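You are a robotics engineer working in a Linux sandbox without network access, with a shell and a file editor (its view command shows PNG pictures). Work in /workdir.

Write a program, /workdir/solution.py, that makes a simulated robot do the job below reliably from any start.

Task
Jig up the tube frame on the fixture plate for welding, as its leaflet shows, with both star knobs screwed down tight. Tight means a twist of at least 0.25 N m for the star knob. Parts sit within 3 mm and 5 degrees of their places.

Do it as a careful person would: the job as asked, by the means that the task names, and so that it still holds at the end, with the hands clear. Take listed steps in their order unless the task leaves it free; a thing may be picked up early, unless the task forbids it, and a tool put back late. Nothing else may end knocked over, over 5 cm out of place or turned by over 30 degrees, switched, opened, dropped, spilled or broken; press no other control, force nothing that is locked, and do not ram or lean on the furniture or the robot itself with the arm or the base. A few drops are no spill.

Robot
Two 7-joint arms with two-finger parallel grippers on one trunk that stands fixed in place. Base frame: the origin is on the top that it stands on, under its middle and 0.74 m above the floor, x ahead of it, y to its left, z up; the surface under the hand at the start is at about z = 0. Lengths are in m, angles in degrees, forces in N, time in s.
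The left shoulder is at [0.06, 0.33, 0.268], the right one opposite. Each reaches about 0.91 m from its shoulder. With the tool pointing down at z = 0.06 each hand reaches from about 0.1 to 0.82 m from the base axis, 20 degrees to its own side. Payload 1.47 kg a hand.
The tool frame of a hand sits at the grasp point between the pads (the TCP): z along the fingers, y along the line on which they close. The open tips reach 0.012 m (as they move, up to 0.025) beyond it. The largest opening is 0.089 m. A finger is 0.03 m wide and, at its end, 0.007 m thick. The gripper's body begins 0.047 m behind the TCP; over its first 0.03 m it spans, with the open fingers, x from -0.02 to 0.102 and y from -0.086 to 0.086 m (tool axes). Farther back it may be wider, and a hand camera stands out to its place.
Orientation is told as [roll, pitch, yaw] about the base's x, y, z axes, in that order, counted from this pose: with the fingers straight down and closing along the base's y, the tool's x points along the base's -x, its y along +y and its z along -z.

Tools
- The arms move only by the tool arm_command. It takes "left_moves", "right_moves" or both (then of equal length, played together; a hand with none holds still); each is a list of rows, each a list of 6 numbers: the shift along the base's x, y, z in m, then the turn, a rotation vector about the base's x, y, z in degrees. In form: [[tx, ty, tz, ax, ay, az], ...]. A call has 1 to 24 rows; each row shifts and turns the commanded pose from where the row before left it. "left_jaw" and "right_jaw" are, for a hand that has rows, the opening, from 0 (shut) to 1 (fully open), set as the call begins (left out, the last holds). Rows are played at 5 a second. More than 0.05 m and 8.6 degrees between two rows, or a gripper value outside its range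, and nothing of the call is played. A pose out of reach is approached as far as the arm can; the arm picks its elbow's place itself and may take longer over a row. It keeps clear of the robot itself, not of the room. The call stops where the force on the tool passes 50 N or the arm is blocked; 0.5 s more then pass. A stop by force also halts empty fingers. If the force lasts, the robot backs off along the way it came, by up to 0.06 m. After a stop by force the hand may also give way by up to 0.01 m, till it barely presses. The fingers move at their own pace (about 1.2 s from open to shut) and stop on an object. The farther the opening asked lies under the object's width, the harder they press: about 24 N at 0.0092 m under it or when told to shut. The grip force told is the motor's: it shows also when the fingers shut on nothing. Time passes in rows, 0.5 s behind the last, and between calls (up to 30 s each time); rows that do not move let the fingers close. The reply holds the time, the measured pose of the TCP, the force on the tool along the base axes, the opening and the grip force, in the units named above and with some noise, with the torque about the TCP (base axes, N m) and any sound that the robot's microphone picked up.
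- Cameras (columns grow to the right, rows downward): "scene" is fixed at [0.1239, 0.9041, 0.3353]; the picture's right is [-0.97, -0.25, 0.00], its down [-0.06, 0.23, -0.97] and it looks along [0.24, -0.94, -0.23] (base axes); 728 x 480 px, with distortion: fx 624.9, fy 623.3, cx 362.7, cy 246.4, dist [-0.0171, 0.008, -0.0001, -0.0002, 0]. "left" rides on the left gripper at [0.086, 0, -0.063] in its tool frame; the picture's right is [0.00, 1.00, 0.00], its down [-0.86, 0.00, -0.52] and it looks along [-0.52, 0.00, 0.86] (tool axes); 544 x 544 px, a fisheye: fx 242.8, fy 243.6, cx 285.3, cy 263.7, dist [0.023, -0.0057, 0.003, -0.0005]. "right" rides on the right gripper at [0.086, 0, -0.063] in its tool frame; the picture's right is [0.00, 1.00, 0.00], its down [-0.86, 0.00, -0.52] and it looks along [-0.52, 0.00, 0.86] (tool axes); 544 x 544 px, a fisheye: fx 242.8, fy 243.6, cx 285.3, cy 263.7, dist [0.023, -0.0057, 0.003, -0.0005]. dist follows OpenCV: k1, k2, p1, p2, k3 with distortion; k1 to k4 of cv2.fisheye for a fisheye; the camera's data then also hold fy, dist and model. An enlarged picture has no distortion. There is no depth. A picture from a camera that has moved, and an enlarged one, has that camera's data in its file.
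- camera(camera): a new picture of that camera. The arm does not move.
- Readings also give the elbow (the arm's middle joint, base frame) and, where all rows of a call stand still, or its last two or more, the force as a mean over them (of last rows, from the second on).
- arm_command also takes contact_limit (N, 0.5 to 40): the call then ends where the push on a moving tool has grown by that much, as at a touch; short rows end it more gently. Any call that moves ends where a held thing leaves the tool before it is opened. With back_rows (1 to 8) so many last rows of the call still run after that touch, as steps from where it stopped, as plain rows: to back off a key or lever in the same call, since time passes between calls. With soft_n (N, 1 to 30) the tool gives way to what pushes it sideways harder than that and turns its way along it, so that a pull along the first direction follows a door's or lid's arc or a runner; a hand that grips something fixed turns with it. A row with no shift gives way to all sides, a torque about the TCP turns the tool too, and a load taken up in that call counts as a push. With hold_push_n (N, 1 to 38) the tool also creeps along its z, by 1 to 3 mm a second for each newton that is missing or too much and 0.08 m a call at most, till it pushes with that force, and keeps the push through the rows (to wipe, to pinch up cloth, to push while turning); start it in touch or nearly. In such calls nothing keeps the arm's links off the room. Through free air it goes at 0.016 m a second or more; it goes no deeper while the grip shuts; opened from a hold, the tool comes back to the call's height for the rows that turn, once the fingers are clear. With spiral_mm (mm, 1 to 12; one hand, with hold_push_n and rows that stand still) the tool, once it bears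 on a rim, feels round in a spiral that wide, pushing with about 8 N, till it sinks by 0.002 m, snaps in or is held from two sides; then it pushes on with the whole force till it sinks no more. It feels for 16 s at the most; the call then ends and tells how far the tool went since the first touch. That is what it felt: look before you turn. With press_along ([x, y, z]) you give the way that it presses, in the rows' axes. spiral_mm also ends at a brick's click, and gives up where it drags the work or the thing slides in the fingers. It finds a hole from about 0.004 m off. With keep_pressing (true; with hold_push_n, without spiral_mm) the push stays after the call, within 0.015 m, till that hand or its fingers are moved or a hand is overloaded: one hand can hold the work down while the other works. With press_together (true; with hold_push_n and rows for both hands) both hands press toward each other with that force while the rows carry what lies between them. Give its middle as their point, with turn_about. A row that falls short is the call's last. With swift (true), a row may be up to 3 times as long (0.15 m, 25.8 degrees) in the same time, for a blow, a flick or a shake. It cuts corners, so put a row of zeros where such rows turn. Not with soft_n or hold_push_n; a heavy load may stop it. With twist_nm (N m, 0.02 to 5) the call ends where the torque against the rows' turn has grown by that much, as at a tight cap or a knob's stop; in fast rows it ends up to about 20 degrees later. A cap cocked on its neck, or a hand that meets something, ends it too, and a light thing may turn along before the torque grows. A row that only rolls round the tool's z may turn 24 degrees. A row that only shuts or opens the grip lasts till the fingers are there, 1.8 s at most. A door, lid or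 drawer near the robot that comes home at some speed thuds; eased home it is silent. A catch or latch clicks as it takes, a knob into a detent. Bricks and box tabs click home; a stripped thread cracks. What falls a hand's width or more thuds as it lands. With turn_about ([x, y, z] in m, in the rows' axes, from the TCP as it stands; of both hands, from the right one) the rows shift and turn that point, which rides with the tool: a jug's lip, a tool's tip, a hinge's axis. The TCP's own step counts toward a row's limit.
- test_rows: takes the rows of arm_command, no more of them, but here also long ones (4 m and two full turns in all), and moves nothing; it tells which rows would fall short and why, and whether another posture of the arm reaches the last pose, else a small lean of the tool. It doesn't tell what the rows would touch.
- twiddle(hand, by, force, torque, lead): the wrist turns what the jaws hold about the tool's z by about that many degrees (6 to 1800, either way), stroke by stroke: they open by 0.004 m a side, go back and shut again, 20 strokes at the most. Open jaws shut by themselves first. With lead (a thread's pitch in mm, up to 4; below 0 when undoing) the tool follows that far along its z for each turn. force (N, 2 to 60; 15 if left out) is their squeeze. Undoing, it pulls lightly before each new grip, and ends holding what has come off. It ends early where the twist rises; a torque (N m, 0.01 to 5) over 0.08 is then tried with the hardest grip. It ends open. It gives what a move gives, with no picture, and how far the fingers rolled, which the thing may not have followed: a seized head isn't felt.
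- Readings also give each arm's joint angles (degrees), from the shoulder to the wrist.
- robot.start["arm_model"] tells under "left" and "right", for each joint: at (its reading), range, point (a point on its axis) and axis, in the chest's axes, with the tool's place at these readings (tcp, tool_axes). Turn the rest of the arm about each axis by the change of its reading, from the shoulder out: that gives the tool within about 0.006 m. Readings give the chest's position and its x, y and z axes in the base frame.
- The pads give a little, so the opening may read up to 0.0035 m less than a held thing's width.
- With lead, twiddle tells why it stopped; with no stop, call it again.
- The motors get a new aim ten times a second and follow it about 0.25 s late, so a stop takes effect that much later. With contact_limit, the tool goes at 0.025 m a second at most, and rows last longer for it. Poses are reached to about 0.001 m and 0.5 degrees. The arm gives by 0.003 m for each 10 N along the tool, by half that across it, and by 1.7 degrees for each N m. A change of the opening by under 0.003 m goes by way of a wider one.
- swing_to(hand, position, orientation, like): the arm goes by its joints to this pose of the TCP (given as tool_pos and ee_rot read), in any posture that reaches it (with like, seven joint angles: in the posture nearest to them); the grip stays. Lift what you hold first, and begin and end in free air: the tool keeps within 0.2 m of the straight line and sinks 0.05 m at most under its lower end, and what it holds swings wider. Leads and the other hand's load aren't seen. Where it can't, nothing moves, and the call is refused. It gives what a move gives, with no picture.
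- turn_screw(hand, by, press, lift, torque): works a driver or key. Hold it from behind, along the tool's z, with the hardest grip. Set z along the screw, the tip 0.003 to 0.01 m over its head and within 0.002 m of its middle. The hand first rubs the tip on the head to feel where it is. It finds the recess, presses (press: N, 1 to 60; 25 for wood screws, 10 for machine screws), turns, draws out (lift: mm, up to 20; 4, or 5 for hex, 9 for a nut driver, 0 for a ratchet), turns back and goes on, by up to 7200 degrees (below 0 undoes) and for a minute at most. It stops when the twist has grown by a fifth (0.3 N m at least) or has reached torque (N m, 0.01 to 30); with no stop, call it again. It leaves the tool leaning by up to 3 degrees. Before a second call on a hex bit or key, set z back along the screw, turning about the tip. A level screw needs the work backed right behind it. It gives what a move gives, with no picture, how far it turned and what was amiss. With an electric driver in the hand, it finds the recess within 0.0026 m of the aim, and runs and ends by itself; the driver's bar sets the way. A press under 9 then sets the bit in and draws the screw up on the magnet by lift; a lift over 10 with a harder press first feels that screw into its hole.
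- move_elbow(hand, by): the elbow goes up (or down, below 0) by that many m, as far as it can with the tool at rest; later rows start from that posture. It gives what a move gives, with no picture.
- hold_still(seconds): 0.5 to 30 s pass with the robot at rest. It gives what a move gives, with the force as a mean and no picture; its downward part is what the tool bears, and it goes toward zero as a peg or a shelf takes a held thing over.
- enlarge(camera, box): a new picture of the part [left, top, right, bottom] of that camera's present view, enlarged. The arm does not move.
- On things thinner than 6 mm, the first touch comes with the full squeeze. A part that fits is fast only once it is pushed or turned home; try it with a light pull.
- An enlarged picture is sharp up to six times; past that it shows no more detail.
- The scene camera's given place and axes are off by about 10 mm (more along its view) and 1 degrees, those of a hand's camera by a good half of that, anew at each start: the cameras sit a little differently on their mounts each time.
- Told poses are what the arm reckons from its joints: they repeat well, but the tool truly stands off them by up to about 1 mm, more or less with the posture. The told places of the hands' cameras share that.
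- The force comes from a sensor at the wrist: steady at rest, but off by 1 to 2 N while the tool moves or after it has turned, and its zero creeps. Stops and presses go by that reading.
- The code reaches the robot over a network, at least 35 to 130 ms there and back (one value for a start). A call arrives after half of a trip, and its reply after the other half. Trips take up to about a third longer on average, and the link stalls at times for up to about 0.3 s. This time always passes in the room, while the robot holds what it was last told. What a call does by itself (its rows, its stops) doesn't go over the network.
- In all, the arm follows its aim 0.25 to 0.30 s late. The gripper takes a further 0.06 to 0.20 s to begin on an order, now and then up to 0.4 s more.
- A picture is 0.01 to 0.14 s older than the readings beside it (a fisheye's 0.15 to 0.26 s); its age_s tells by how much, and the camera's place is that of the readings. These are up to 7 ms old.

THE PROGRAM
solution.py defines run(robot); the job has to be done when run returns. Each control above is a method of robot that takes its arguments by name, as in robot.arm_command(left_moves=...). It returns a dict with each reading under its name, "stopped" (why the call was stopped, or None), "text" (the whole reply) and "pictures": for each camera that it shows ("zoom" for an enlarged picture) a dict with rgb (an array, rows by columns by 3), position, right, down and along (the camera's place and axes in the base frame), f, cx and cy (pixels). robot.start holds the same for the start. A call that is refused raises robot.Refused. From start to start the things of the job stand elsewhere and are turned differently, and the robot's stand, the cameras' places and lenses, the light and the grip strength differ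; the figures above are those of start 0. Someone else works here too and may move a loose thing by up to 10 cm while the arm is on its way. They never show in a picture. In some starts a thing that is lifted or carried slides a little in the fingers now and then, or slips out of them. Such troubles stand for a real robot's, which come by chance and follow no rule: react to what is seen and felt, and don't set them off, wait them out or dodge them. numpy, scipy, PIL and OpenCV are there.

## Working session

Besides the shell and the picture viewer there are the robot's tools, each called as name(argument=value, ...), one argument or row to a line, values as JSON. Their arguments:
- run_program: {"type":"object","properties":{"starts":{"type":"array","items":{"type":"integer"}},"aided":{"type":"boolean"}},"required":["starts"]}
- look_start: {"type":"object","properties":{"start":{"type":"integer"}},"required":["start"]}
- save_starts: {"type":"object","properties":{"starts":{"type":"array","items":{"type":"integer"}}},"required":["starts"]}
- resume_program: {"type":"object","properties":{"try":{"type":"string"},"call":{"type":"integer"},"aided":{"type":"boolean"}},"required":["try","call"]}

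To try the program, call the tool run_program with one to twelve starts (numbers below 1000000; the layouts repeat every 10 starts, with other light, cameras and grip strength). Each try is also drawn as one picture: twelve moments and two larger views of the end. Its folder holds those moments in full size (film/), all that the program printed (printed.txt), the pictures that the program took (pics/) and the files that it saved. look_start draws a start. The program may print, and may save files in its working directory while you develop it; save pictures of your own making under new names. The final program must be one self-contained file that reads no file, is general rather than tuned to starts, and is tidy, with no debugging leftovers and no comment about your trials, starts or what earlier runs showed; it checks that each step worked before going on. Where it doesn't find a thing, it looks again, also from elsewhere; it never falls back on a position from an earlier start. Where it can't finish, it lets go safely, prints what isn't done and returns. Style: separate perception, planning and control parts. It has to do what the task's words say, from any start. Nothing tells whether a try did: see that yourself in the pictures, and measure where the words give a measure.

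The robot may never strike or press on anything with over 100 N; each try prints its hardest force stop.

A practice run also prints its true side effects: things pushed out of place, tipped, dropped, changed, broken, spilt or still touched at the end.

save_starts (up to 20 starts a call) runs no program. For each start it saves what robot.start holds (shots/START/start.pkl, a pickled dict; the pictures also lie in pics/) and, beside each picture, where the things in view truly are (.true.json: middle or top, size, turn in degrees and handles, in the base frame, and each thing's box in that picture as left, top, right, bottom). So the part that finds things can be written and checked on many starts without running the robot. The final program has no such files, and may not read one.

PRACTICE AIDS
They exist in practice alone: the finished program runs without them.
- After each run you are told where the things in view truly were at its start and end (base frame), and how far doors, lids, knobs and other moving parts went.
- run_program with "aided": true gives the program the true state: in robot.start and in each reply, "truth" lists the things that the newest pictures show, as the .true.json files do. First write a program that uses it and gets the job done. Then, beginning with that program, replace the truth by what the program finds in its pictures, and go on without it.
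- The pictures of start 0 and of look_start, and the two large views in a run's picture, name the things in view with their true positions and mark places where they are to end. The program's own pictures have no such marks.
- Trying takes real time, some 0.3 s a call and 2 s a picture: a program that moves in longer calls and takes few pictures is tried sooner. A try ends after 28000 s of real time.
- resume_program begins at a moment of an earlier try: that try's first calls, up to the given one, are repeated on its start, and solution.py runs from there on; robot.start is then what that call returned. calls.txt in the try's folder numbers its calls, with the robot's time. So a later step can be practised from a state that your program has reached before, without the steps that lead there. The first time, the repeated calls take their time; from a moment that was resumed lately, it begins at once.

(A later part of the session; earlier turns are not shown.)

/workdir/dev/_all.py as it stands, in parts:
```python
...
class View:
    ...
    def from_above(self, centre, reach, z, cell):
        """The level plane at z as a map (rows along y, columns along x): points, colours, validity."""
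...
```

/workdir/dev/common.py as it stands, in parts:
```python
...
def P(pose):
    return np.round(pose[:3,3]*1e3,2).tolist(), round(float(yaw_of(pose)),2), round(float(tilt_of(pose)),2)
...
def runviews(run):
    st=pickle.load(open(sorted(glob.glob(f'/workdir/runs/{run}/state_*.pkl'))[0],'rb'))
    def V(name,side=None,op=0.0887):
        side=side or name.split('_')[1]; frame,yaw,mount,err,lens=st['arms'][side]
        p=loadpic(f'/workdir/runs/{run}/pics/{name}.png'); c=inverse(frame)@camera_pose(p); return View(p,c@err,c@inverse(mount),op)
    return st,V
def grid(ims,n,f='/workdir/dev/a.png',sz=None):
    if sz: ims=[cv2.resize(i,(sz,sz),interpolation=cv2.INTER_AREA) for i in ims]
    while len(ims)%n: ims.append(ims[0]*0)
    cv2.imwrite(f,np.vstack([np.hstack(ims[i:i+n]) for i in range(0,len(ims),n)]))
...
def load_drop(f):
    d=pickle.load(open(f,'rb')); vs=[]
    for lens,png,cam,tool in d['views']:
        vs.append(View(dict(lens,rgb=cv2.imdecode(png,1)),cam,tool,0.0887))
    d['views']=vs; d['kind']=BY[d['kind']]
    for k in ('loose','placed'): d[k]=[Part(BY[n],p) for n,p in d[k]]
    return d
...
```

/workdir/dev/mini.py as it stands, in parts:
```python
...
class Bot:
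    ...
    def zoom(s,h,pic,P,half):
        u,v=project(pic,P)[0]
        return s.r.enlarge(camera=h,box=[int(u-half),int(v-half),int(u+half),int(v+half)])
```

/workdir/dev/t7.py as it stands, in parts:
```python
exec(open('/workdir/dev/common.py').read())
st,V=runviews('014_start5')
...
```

View /workdir/dev/a.png

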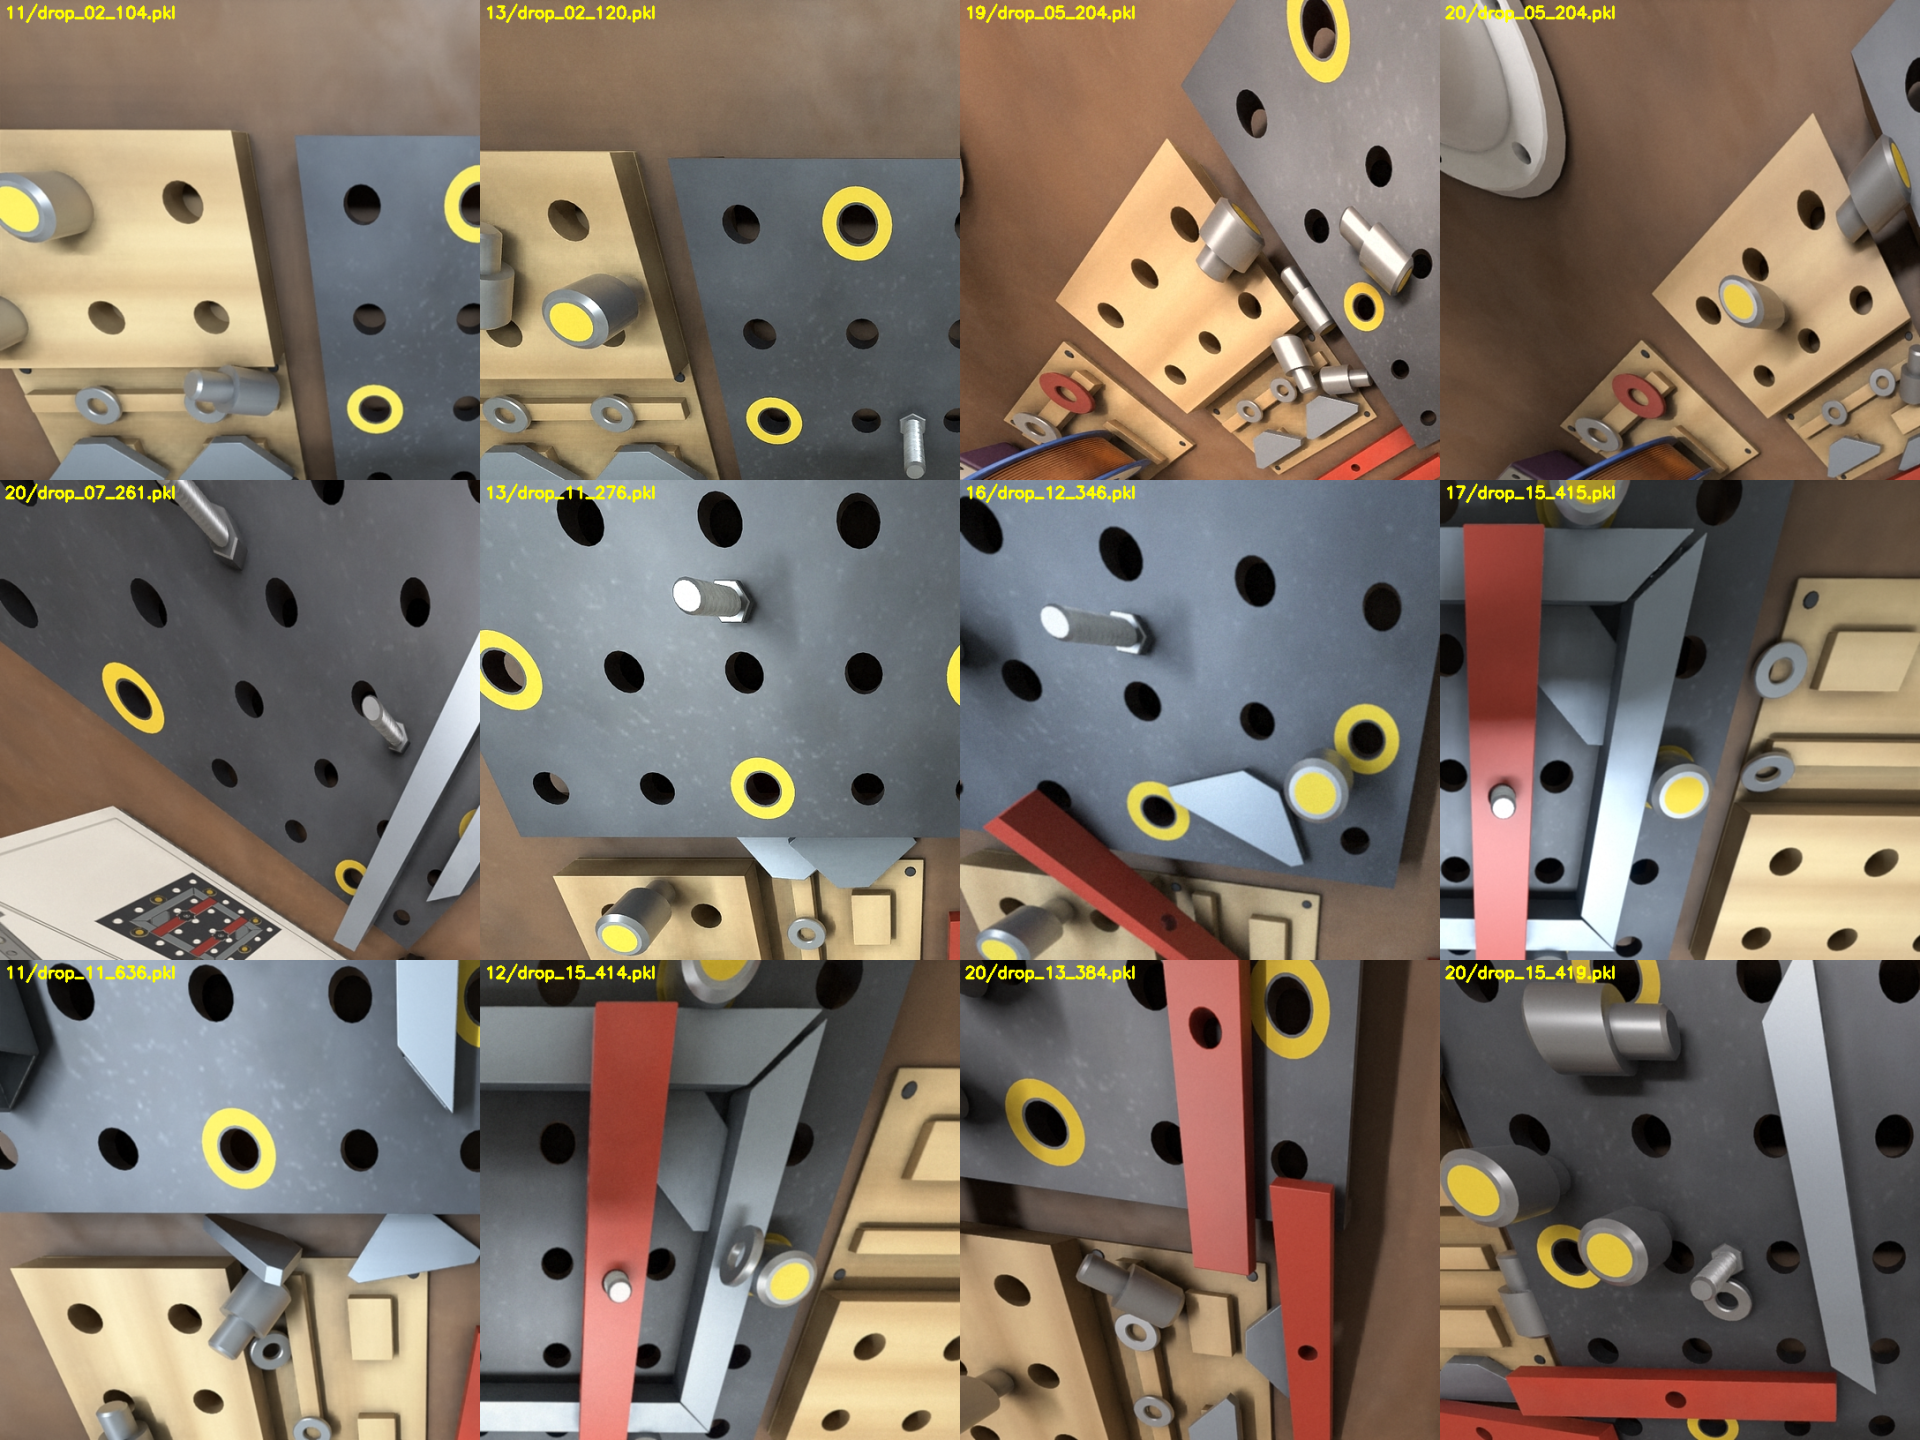

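```bash
cd /workdir && cat > dev/t8.py <<'E'
exec(open('/workdir/dev/common.py').read())
ims=[]
for f in sorted(glob.glob('runs/015*/drop_17*')):
    d=load_drop(f)
    for v in d['views'][0:5:4]:
        p,c,ok=v.from_above(d['spot'],0.14,0.02,0.0007)
        im=(c*ok[...,None])[::-1,:,::-1].clip(0,255).astype(np.uint8).copy(); cv2.putText(im,f[14:],(5,20),0,0.6,(0,255,255),2); ims.append(im)
grid(ims,5,sz=400)
E
python3 dev/t8.py
```

```text
(no output)
```

View /workdir/dev/a.png

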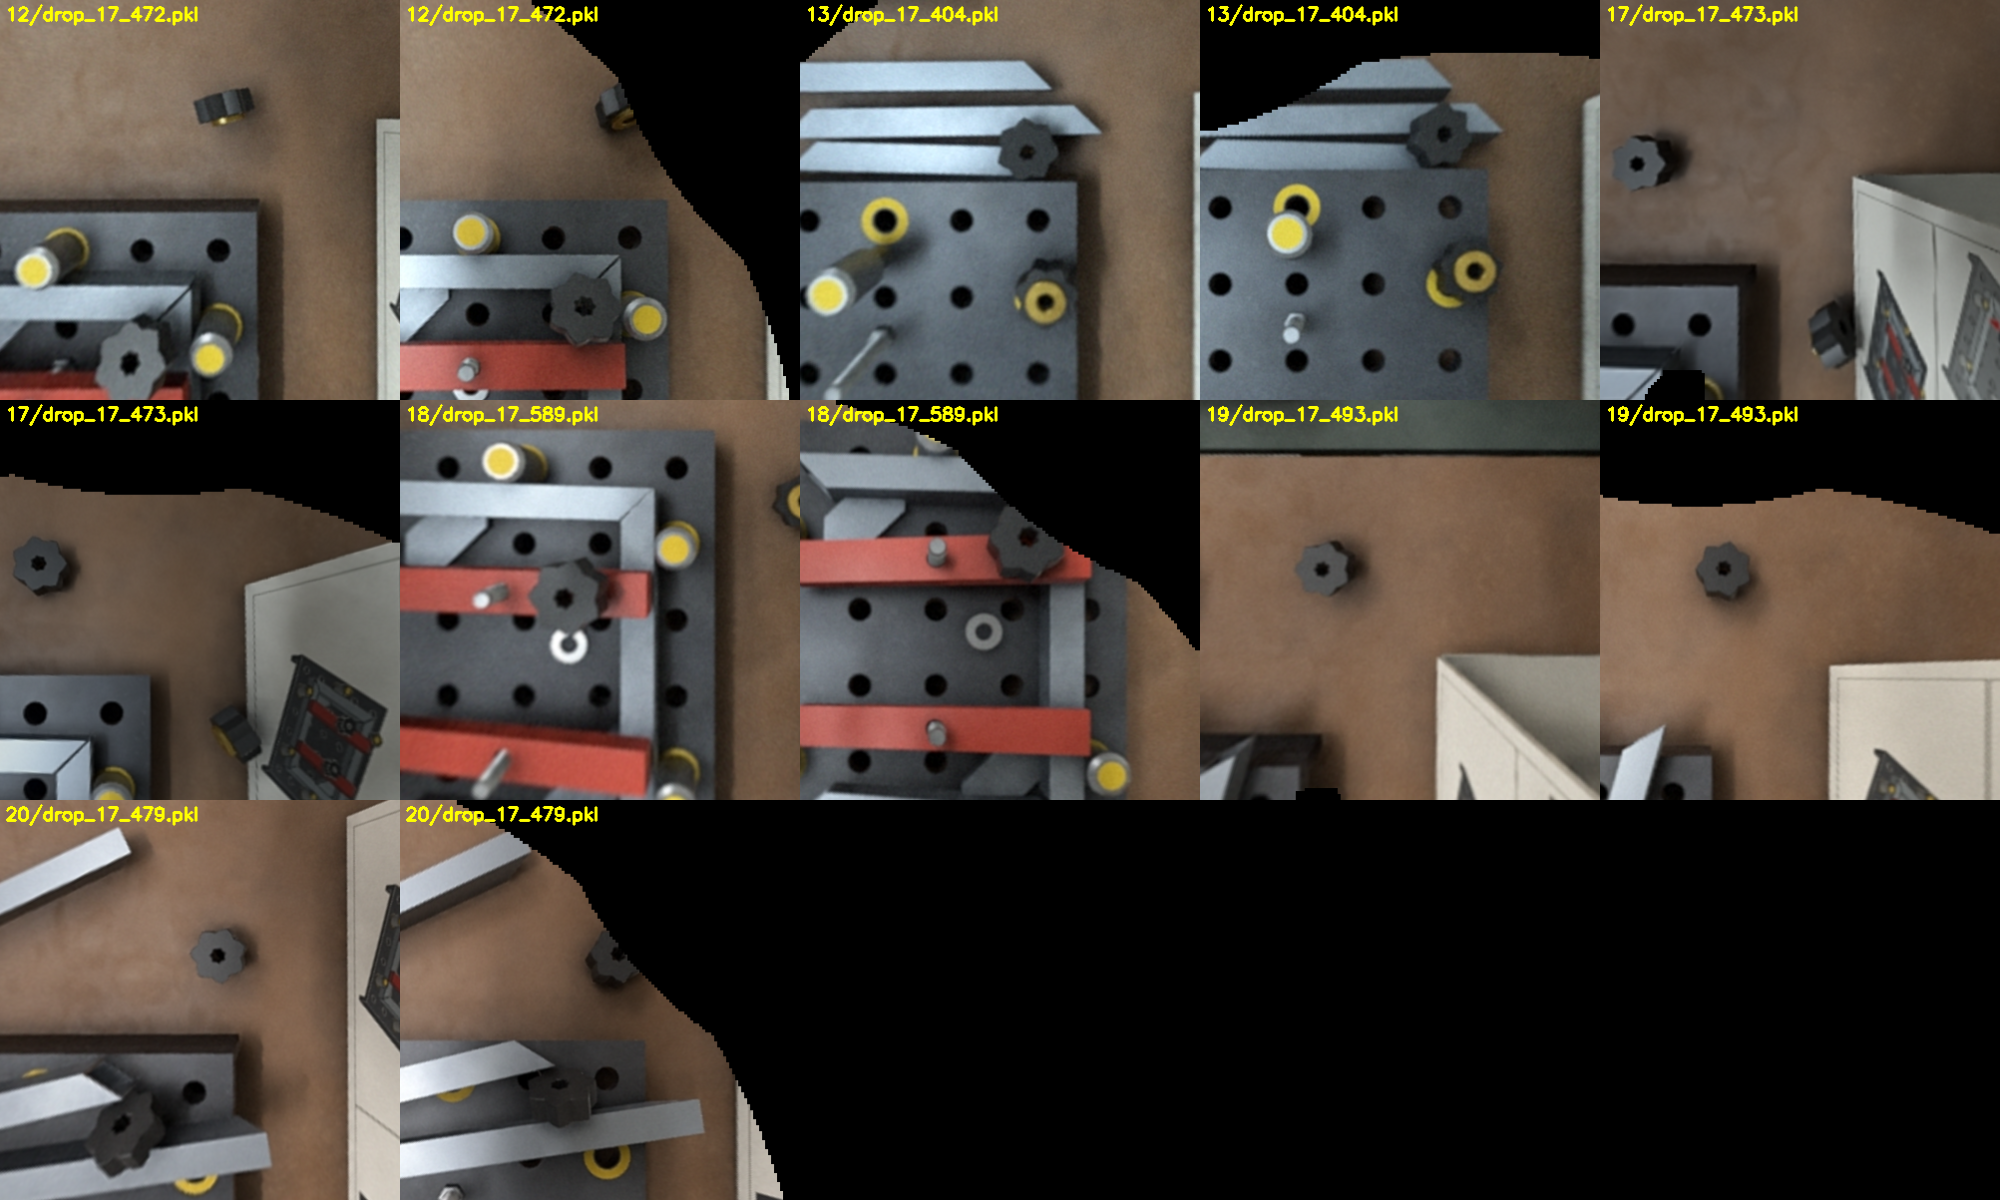

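```bash
cd /workdir && cat > dev/t8.py <<'E'
exec(open('/workdir/dev/common.py').read())
def rect(v,c,reach,z,cell,step=0.01):
    p,col,ok=v.from_above(c,reach,z,cell)
    im=((col*ok[...,None]).clip(0,255)/255)**0.7*255; im=im[::-1,:,::-1].astype(np.uint8).copy(); n=len(im)
    for x in np.arange(np.ceil((c[0]-reach)/step),(c[0]+reach)/step)*step:
        i=int(round((x-p[0,0,0])/cell)); cv2.line(im,(i,0),(i,8),(0,255,0)); 
        if round(x/step)%2==0: cv2.putText(im,'%d'%round(x*1e3),(i-12,22),0,0.4,(0,255,0))
    for y in np.arange(np.ceil((c[1]-reach)/step),(c[1]+reach)/step)*step:
        j=n-1-int(round((y-p[0,0,1])/cell)); cv2.line(im,(0,j),(8,j),(0,255,0))
        if round(y/step)%2==0: cv2.putText(im,'%d'%round(y*1e3),(10,j+4),0,0.4,(0,255,0))
    return im
ims=[]
d=load_drop(glob.glob('runs/015_start12/drop_17*')[0]); print(d['spot'],[v.camera[:3,3].round(3) for v in d['views']])
ims.append(rect(d['views'][0],(0.428,0.236),0.035,0.018,0.0001))
d=load_drop(glob.glob('runs/015_start13/drop_17*')[0])
ims.append(rect(d['views'][4],(0.447,0.10),0.035,0.054,0.0001))
d=load_drop(glob.glob('runs/015_start17/drop_15*')[0]); print(P(d['plate']),[v.camera[:3,3].round(3) for v in d['views']])
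ims.append(rect(d['views'][4],(0.30,-0.23),0.12,0.024,0.00034))
ims.append(rect(d['views'][6],(0.36,-0.24),0.09,0.012,0.00025))
ims.append(rect(d['views'][6],(0.36,-0.24),0.09,0.004,0.00025))
st,V=runviews('014_start4'); 
fs=sorted(glob.glob('runs/014_start4/pics/*zoom.png')); ims.append(cv2.imread(fs[-2]))
grid(ims,3,sz=660)
E
python3 dev/t8.py
```

```text
[0.4122 0.1695 0.03  ] [array([0.471, 0.231, 0.244]), array([0.471, 0.231, 0.244]), array([0.358, 0.231, 0.244]), array([0.358, 0.231, 0.244]), array([0.357, 0.117, 0.244]), array([0.357, 0.117, 0.244]), array([0.471, 0.118, 0.244]), array([0.471, 0.118, 0.244])]
([326.98, 13.42, 35.79], 0.08, 0.0) [array([ 0.383, -0.036,  0.239]), array([ 0.383, -0.036,  0.239]), array([ 0.269, -0.036,  0.24 ]), array([ 0.269, -0.036,  0.24 ]), array([ 0.269, -0.149,  0.24 ]), array([ 0.269, -0.149,  0.24 ]), array([ 0.383, -0.149,  0.239]), array([ 0.383, -0.149,  0.239])]
```

View /workdir/dev/a.png

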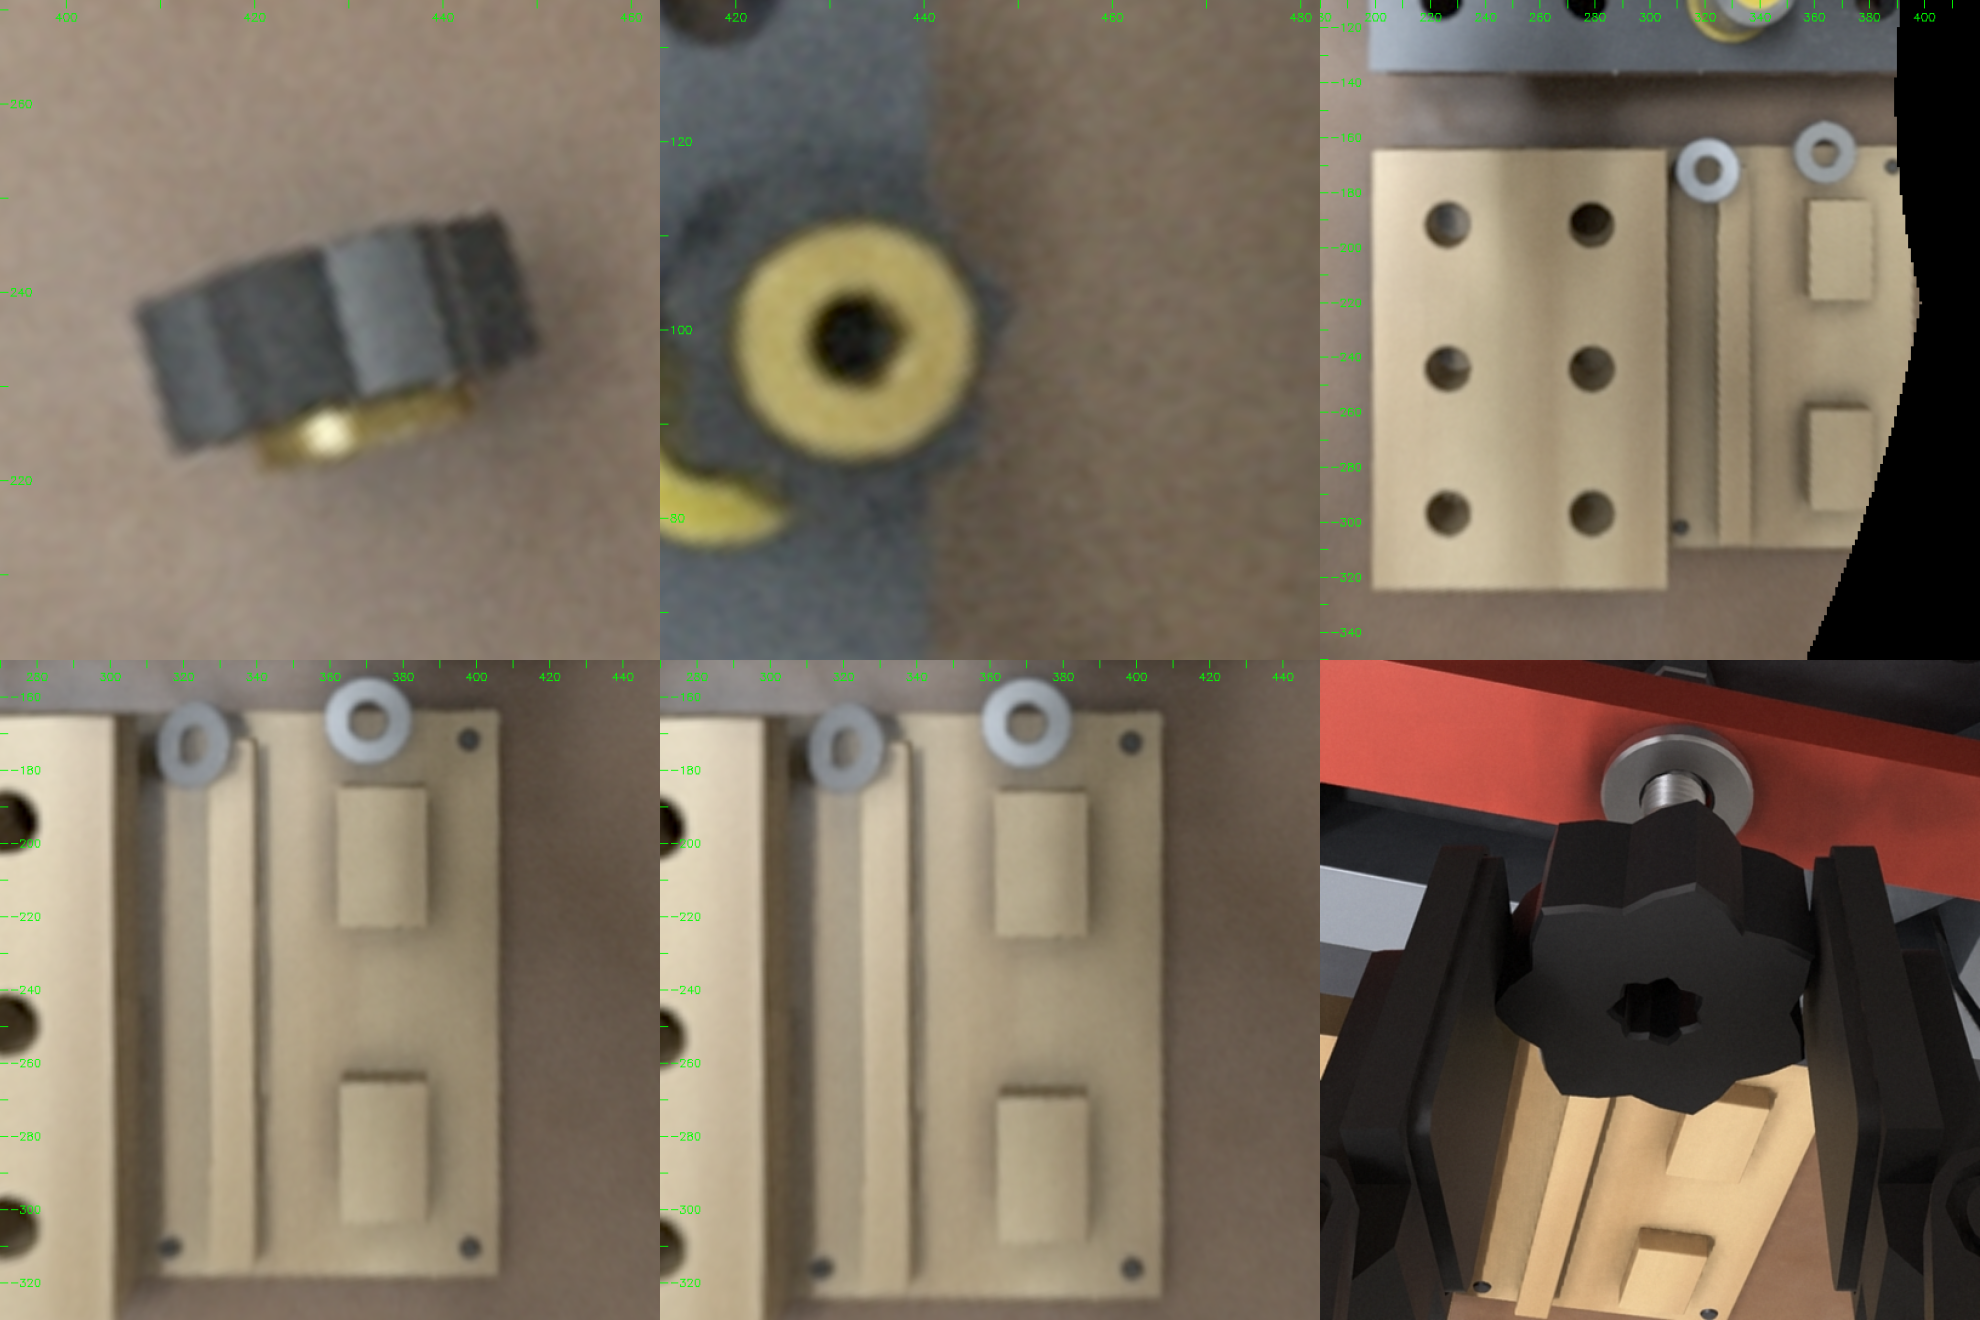

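```bash
cd /workdir && wc -l src/*.py dev/*.py && cat src/a_model.py
```

```text
   253 src/a_model.py
   369 src/b_perception.py
   179 src/c_planning.py
   130 src/d_control.py
   237 src/e_job.py
    65 src/z_dev.py
  1168 dev/_all.py
     9 dev/build.py
    76 dev/cal0.py
    42 dev/common.py
    47 dev/drops.py
    19 dev/meas.py
    34 dev/meas2.py
    30 dev/mini.py
    18 dev/sheet.py
    25 dev/t1.py
    13 dev/t2.py
     6 dev/t3.py
    27 dev/t4.py
     9 dev/t5.py
    15 dev/t6.py
    16 dev/t7.py
    23 dev/t8.py
    11 dev/tile.py
  2821 total
"""Jig up the tube frame on the fixture plate, in the order of its leaflet.

Lengths are in metres and angles in degrees. A "pose" is a 4 x 4 matrix; a hand's
"stance" is [x, y, z, roll, pitch, yaw] with the yaw counted on past a full turn.
"""
import copy
import itertools
from dataclasses import dataclass, field

import cv2
import numpy as np
from scipy.ndimage import minimum_filter1d
from scipy.optimize import least_squares
from scipy.spatial.transform import Rotation

# ======================================================================================
# Geometry
# ======================================================================================

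FINGERS_DOWN = np.diag([-1.0, 1.0, -1.0, 1.0])


def make_pose(x=0.0, y=0.0, z=0.0, roll=0.0, pitch=0.0, yaw=0.0):
    pose = np.eye(4)
    pose[:3, :3] = Rotation.from_euler("xyz", [roll, pitch, yaw], degrees=True).as_matrix()
    pose[:3, 3] = x, y, z
    return pose


def small_pose(step):
    """The pose of a shift (m) and a rotation vector (rad)."""
    pose = np.eye(4)
    pose[:3, :3] = cv2.Rodrigues(np.asarray(step[3:6], float))[0]
    pose[:3, 3] = step[:3]
    return pose


def apply(pose, points):
    return np.asarray(points) @ pose[:3, :3].T + pose[:3, 3]


def inverse(pose):
    return np.linalg.inv(pose)


def wrap(angle, period=360.0):
    return (angle + period / 2) % period - period / 2


def yaw_of(pose):
    return np.degrees(np.arctan2(pose[1, 0], pose[0, 0]))


def tilt_of(pose):
    return np.degrees(np.arccos(np.clip(pose[2, 2], -1, 1)))


def tool_pose(stance):
    return make_pose(*stance) @ FINGERS_DOWN


def stance_of(pose, near_yaw):
    angles = Rotation.from_matrix((pose @ FINGERS_DOWN)[:3, :3]).as_euler("xyz", degrees=True)
    angles[2] = near_yaw + wrap(angles[2] - near_yaw)
    return np.r_[pose[:3, 3], angles]


def raised(stance, by):
    return stance + np.r_[0, 0, by, 0, 0, 0]


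def circle(radius, corners=32):
    angles = np.arange(corners) * 2 * np.pi / corners
    return radius * np.c_[np.cos(angles), np.sin(angles)]


def rectangle(length, width):
    return np.array([[-1, -1], [1, -1], [1, 1], [-1, 1]]) * [length / 2, width / 2]


def walk_outline(outline, spacing):
    """Points along an anticlockwise outline, with the outward normal and the side's number there.

    An outline of many corners counts as having four sides.
    """
    points, normals, sides = [], [], []
    for side, (a, b) in enumerate(zip(outline, np.roll(outline, -1, axis=0))):
        length = np.linalg.norm(b - a)
        count = max(1, round(length / spacing))
        points += [a + (b - a) * (k + 0.5) / count for k in range(count)]
        normals += [(b - a)[::-1] * [1, -1] / length] * count
        sides += [side if len(outline) < 8 else 4 * side // len(outline)] * count
    return np.array(points), np.array(normals), np.array(sides)


def cover(outline, z, spacing=0.003):
    """Points that cover a level outline and its inside."""
    steps = [np.arange(low, high, spacing) for low, high in zip(outline.min(0), outline.max(0))]
    inside = [spot for spot in itertools.product(*steps) if cv2.pointPolygonTest(np.float32(outline), spot, False) > 0]
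    spots = np.vstack([outline, walk_outline(outline, spacing)[0], *inside])
    return np.c_[spots, np.full(len(spots), z)]


def rim(outline, z, spacing, slope, side=None):
    """Edge samples of a level outline: rows of point, tangent, normal of the face that shows it, side.

    `slope` is that face's. A side of -1 marks an edge that may help a fit but need not be found.
    """
    points, normals, sides = walk_outline(outline, spacing)
    zero = np.zeros(len(points))
    faces = np.c_[normals * np.sin(np.radians(slope)), zero + np.cos(np.radians(slope))]
    return np.c_[points, zero + z, -normals[:, 1], normals[:, 0], zero, faces, sides if side is None else zero + side]


# ======================================================================================
# The kit: its parts, and their places as the leaflet shows them
# ======================================================================================


@dataclass(eq=False)
class Kind:
    """A kind of part. Its origin is the middle of its top face; jaws close along its y."""
    name: str
    outline: np.ndarray      # of the body, seen from above
    height: float            # of the body
    turns: int               # how many turns about z look alike; 0 for a round part
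    colour: str
    grip_depth: float        # how far below its top the finger tips take it
    entry: float             # how far above its place it may first touch the jig
    bore: np.ndarray = None  # outline of the hole in its top face
    shank: float = 0.0       # length of the shank under the body
    face: np.ndarray = None  # the outline that stands out on top, if not the body's
    edges: np.ndarray = field(init=False)
    cloud: np.ndarray = field(init=False)

    def __post_init__(self):
        spacing = 0.004 if self.radius > 0.05 else 0.002
        if self.face is None:
            self.face = self.outline
        rims = [rim(self.face, 0, spacing, 0), rim(self.outline, -self.height, spacing, 90, -1)]
        if self.bore is not None:
            rims.append(rim(self.bore, 0, spacing, 0, 8))
        if self.shank:
            rims.append(rim(circle(SHANK_RADIUS - 0.001, 20), -self.length, spacing, 90, -1))
            rims.append(rim(self.outline, -0.0025, spacing, 45, 8))
        self.edges = np.vstack(rims)
        self.cloud = np.vstack([cover(self.outline, 0), cover(self.outline, -self.height)])

    @property
    def radius(self):
        return np.linalg.norm(self.outline, axis=1).max()

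    @property
    def width(self):
        return np.ptp(self.outline[:, 1])

    @property
    def length(self):
        """From its top to its lowest point."""
        return self.height + self.shank


def mitred(length):
    half = length / 2
    return np.array([[-half, -0.01], [half, -0.01], [half - 0.02, 0.01], [0.02 - half, 0.01]])


def star(radius):
    """A seven-lobed outline with one tip on its y axis."""
    return circle(radius, 28)[:, ::-1] * [-1, 1] * np.tile([1, 0.903, 0.805, 0.903], 7)[:, None]


SHANK_RADIUS = 0.0078
PIN = Kind("stop pin", circle(0.0125), 0.0273, 0, "yellow", 0.021, 0.018, shank=0.018, face=circle(0.008))
LONG_TUBE = Kind("long tube", mitred(0.223), 0.020, 1, "steel", 0.017, 0.025)
SHORT_TUBE = Kind("short tube", mitred(0.173), 0.020, 1, "steel", 0.017, 0.025)
GUSSET = Kind("corner gusset", np.array([[-31.1, -15.9], [31.1, -15.9], [36, -11], [9.1, 15.9],
                                         [-9.1, 15.9], [-36, -11]]) / 1000, 0.008, 1, "steel", 0.007, 0.020)
BAR = Kind("clamp bar", rectangle(0.172, 0.025), 0.012, 2, "red", 0.010, 0.025, bore=circle(0.0055, 20))
WASHER = Kind("clamp washer", circle(0.012), 0.004, 0, "steel", 0.004, 0.013,
              bore=circle(0.006, 20), face=circle(0.0115))
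KNOB = Kind("star knob", star(0.02), 0.020, 7, "black", 0.015, 0.009, bore=star(0.00595), face=star(0.0195))
KINDS = (PIN, LONG_TUBE, SHORT_TUBE, GUSSET, BAR, WASHER, KNOB)

# The plate's origin is the middle of its top face; its y runs through both studs.
PLATE_OUTLINE = rectangle(0.25, 0.30)
PLATE_HEIGHT = 0.034
HOLES = np.array([[x, y, 0] for x in np.linspace(-0.1, 0.1, 5) for y in np.linspace(-0.125, 0.125, 6)])
HOLE_RADIUS = 0.008
RINGS = np.array([[0, 0.125], [0.1, 0.075], [-0.1, 0.075], [0.1, -0.075], [-0.1, -0.075], [0, -0.125]])
RING_RADIUS = 0.015
STUDS = np.array([[0, 0.05], [0, -0.05]])
STUD_HEIGHT = 0.045
THREAD_PITCH_MM = 1.5
PLATE_EDGES = np.vstack([rim(circle(HOLE_RADIUS, 16) + hole[:2], 0, 1, 0, 0) for hole in HOLES]
                        + [rim(circle(RING_RADIUS, 32) + ring, 0, 1, 0, 0) for ring in RINGS])


@dataclass(eq=False)
class Part:
    kind: Kind
    pose: np.ndarray

    @property
    def cloud(self):
        return apply(self.pose, self.kind.cloud)

    @property
    def screen(self):
        """The box that it fills."""
        return self.pose, (self.kind.cloud.min(0), self.kind.cloud.max(0))


def leaflet_places():
    """Every part at its place in the plate's frame, in the leaflet's order."""
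    ends = (make_pose(), make_pose(yaw=180))
    corner = make_pose(0.0675, -0.0925, GUSSET.height, yaw=-135)
    on_studs = ((BAR, 0.032), (WASHER, 0.036), (KNOB, 0.056))
    return ([Part(PIN, make_pose(*ring, PIN.height)) for ring in RINGS]
            + [Part(LONG_TUBE, end @ make_pose(-0.0775, 0, LONG_TUBE.height, yaw=-90)) for end in ends]
            + [Part(SHORT_TUBE, end @ make_pose(0, -0.1025, SHORT_TUBE.height)) for end in ends]
            + [Part(GUSSET, end @ corner @ make_pose(y=-0.0249)) for end in ends]
            + [Part(kind, make_pose(*stud, z)) for kind, z in on_studs for stud in STUDS])


# ======================================================================================
# The robot's hand
# ======================================================================================

FULL_OPENING = 0.0887


def finger_reach(opening):
    """How far the finger tips stand beyond the TCP; the fingers swing on links."""
    return np.sqrt(0.055 ** 2 - (opening / 2 - 0.009) ** 2) - 0.030


def hand_boxes(opening):
    """The gripper as boxes (low corner, high corner) in its tool frame."""
    tip, pad = finger_reach(opening), opening / 2
    finger = [((-0.0155, pad, tip - 0.043), (0.0155, pad + 0.007, tip)),
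              ((-0.008, pad + 0.007, tip - 0.043), (0.008, pad + 0.013, tip - 0.008)),
              ((-0.015, pad, tip - 0.055), (0.015, pad + 0.020, tip - 0.043)),
              ((-0.015, pad, tip - 0.070), (0.015, pad + 0.034, tip - 0.055)),
              ((-0.015, 0.0, -0.090), (0.015, pad + 0.047, tip - 0.070))]
    mirrored = [((a[0], -b[1], a[2]), (b[0], -a[1], b[2])) for a, b in finger]
    body = [((-0.028, -0.052, -0.150), (0.028, 0.052, -0.047))]
    return np.array(finger + mirrored + body)


CAMERA_PLACE = (0.086, 0.0, -0.063)
CAMERA_BOXES = np.array([((0.060, -0.020, -0.110), (0.105, 0.020, -0.047)),
                         ((-0.060, -0.020, -0.150), (-0.028, 0.020, -0.075))])
```

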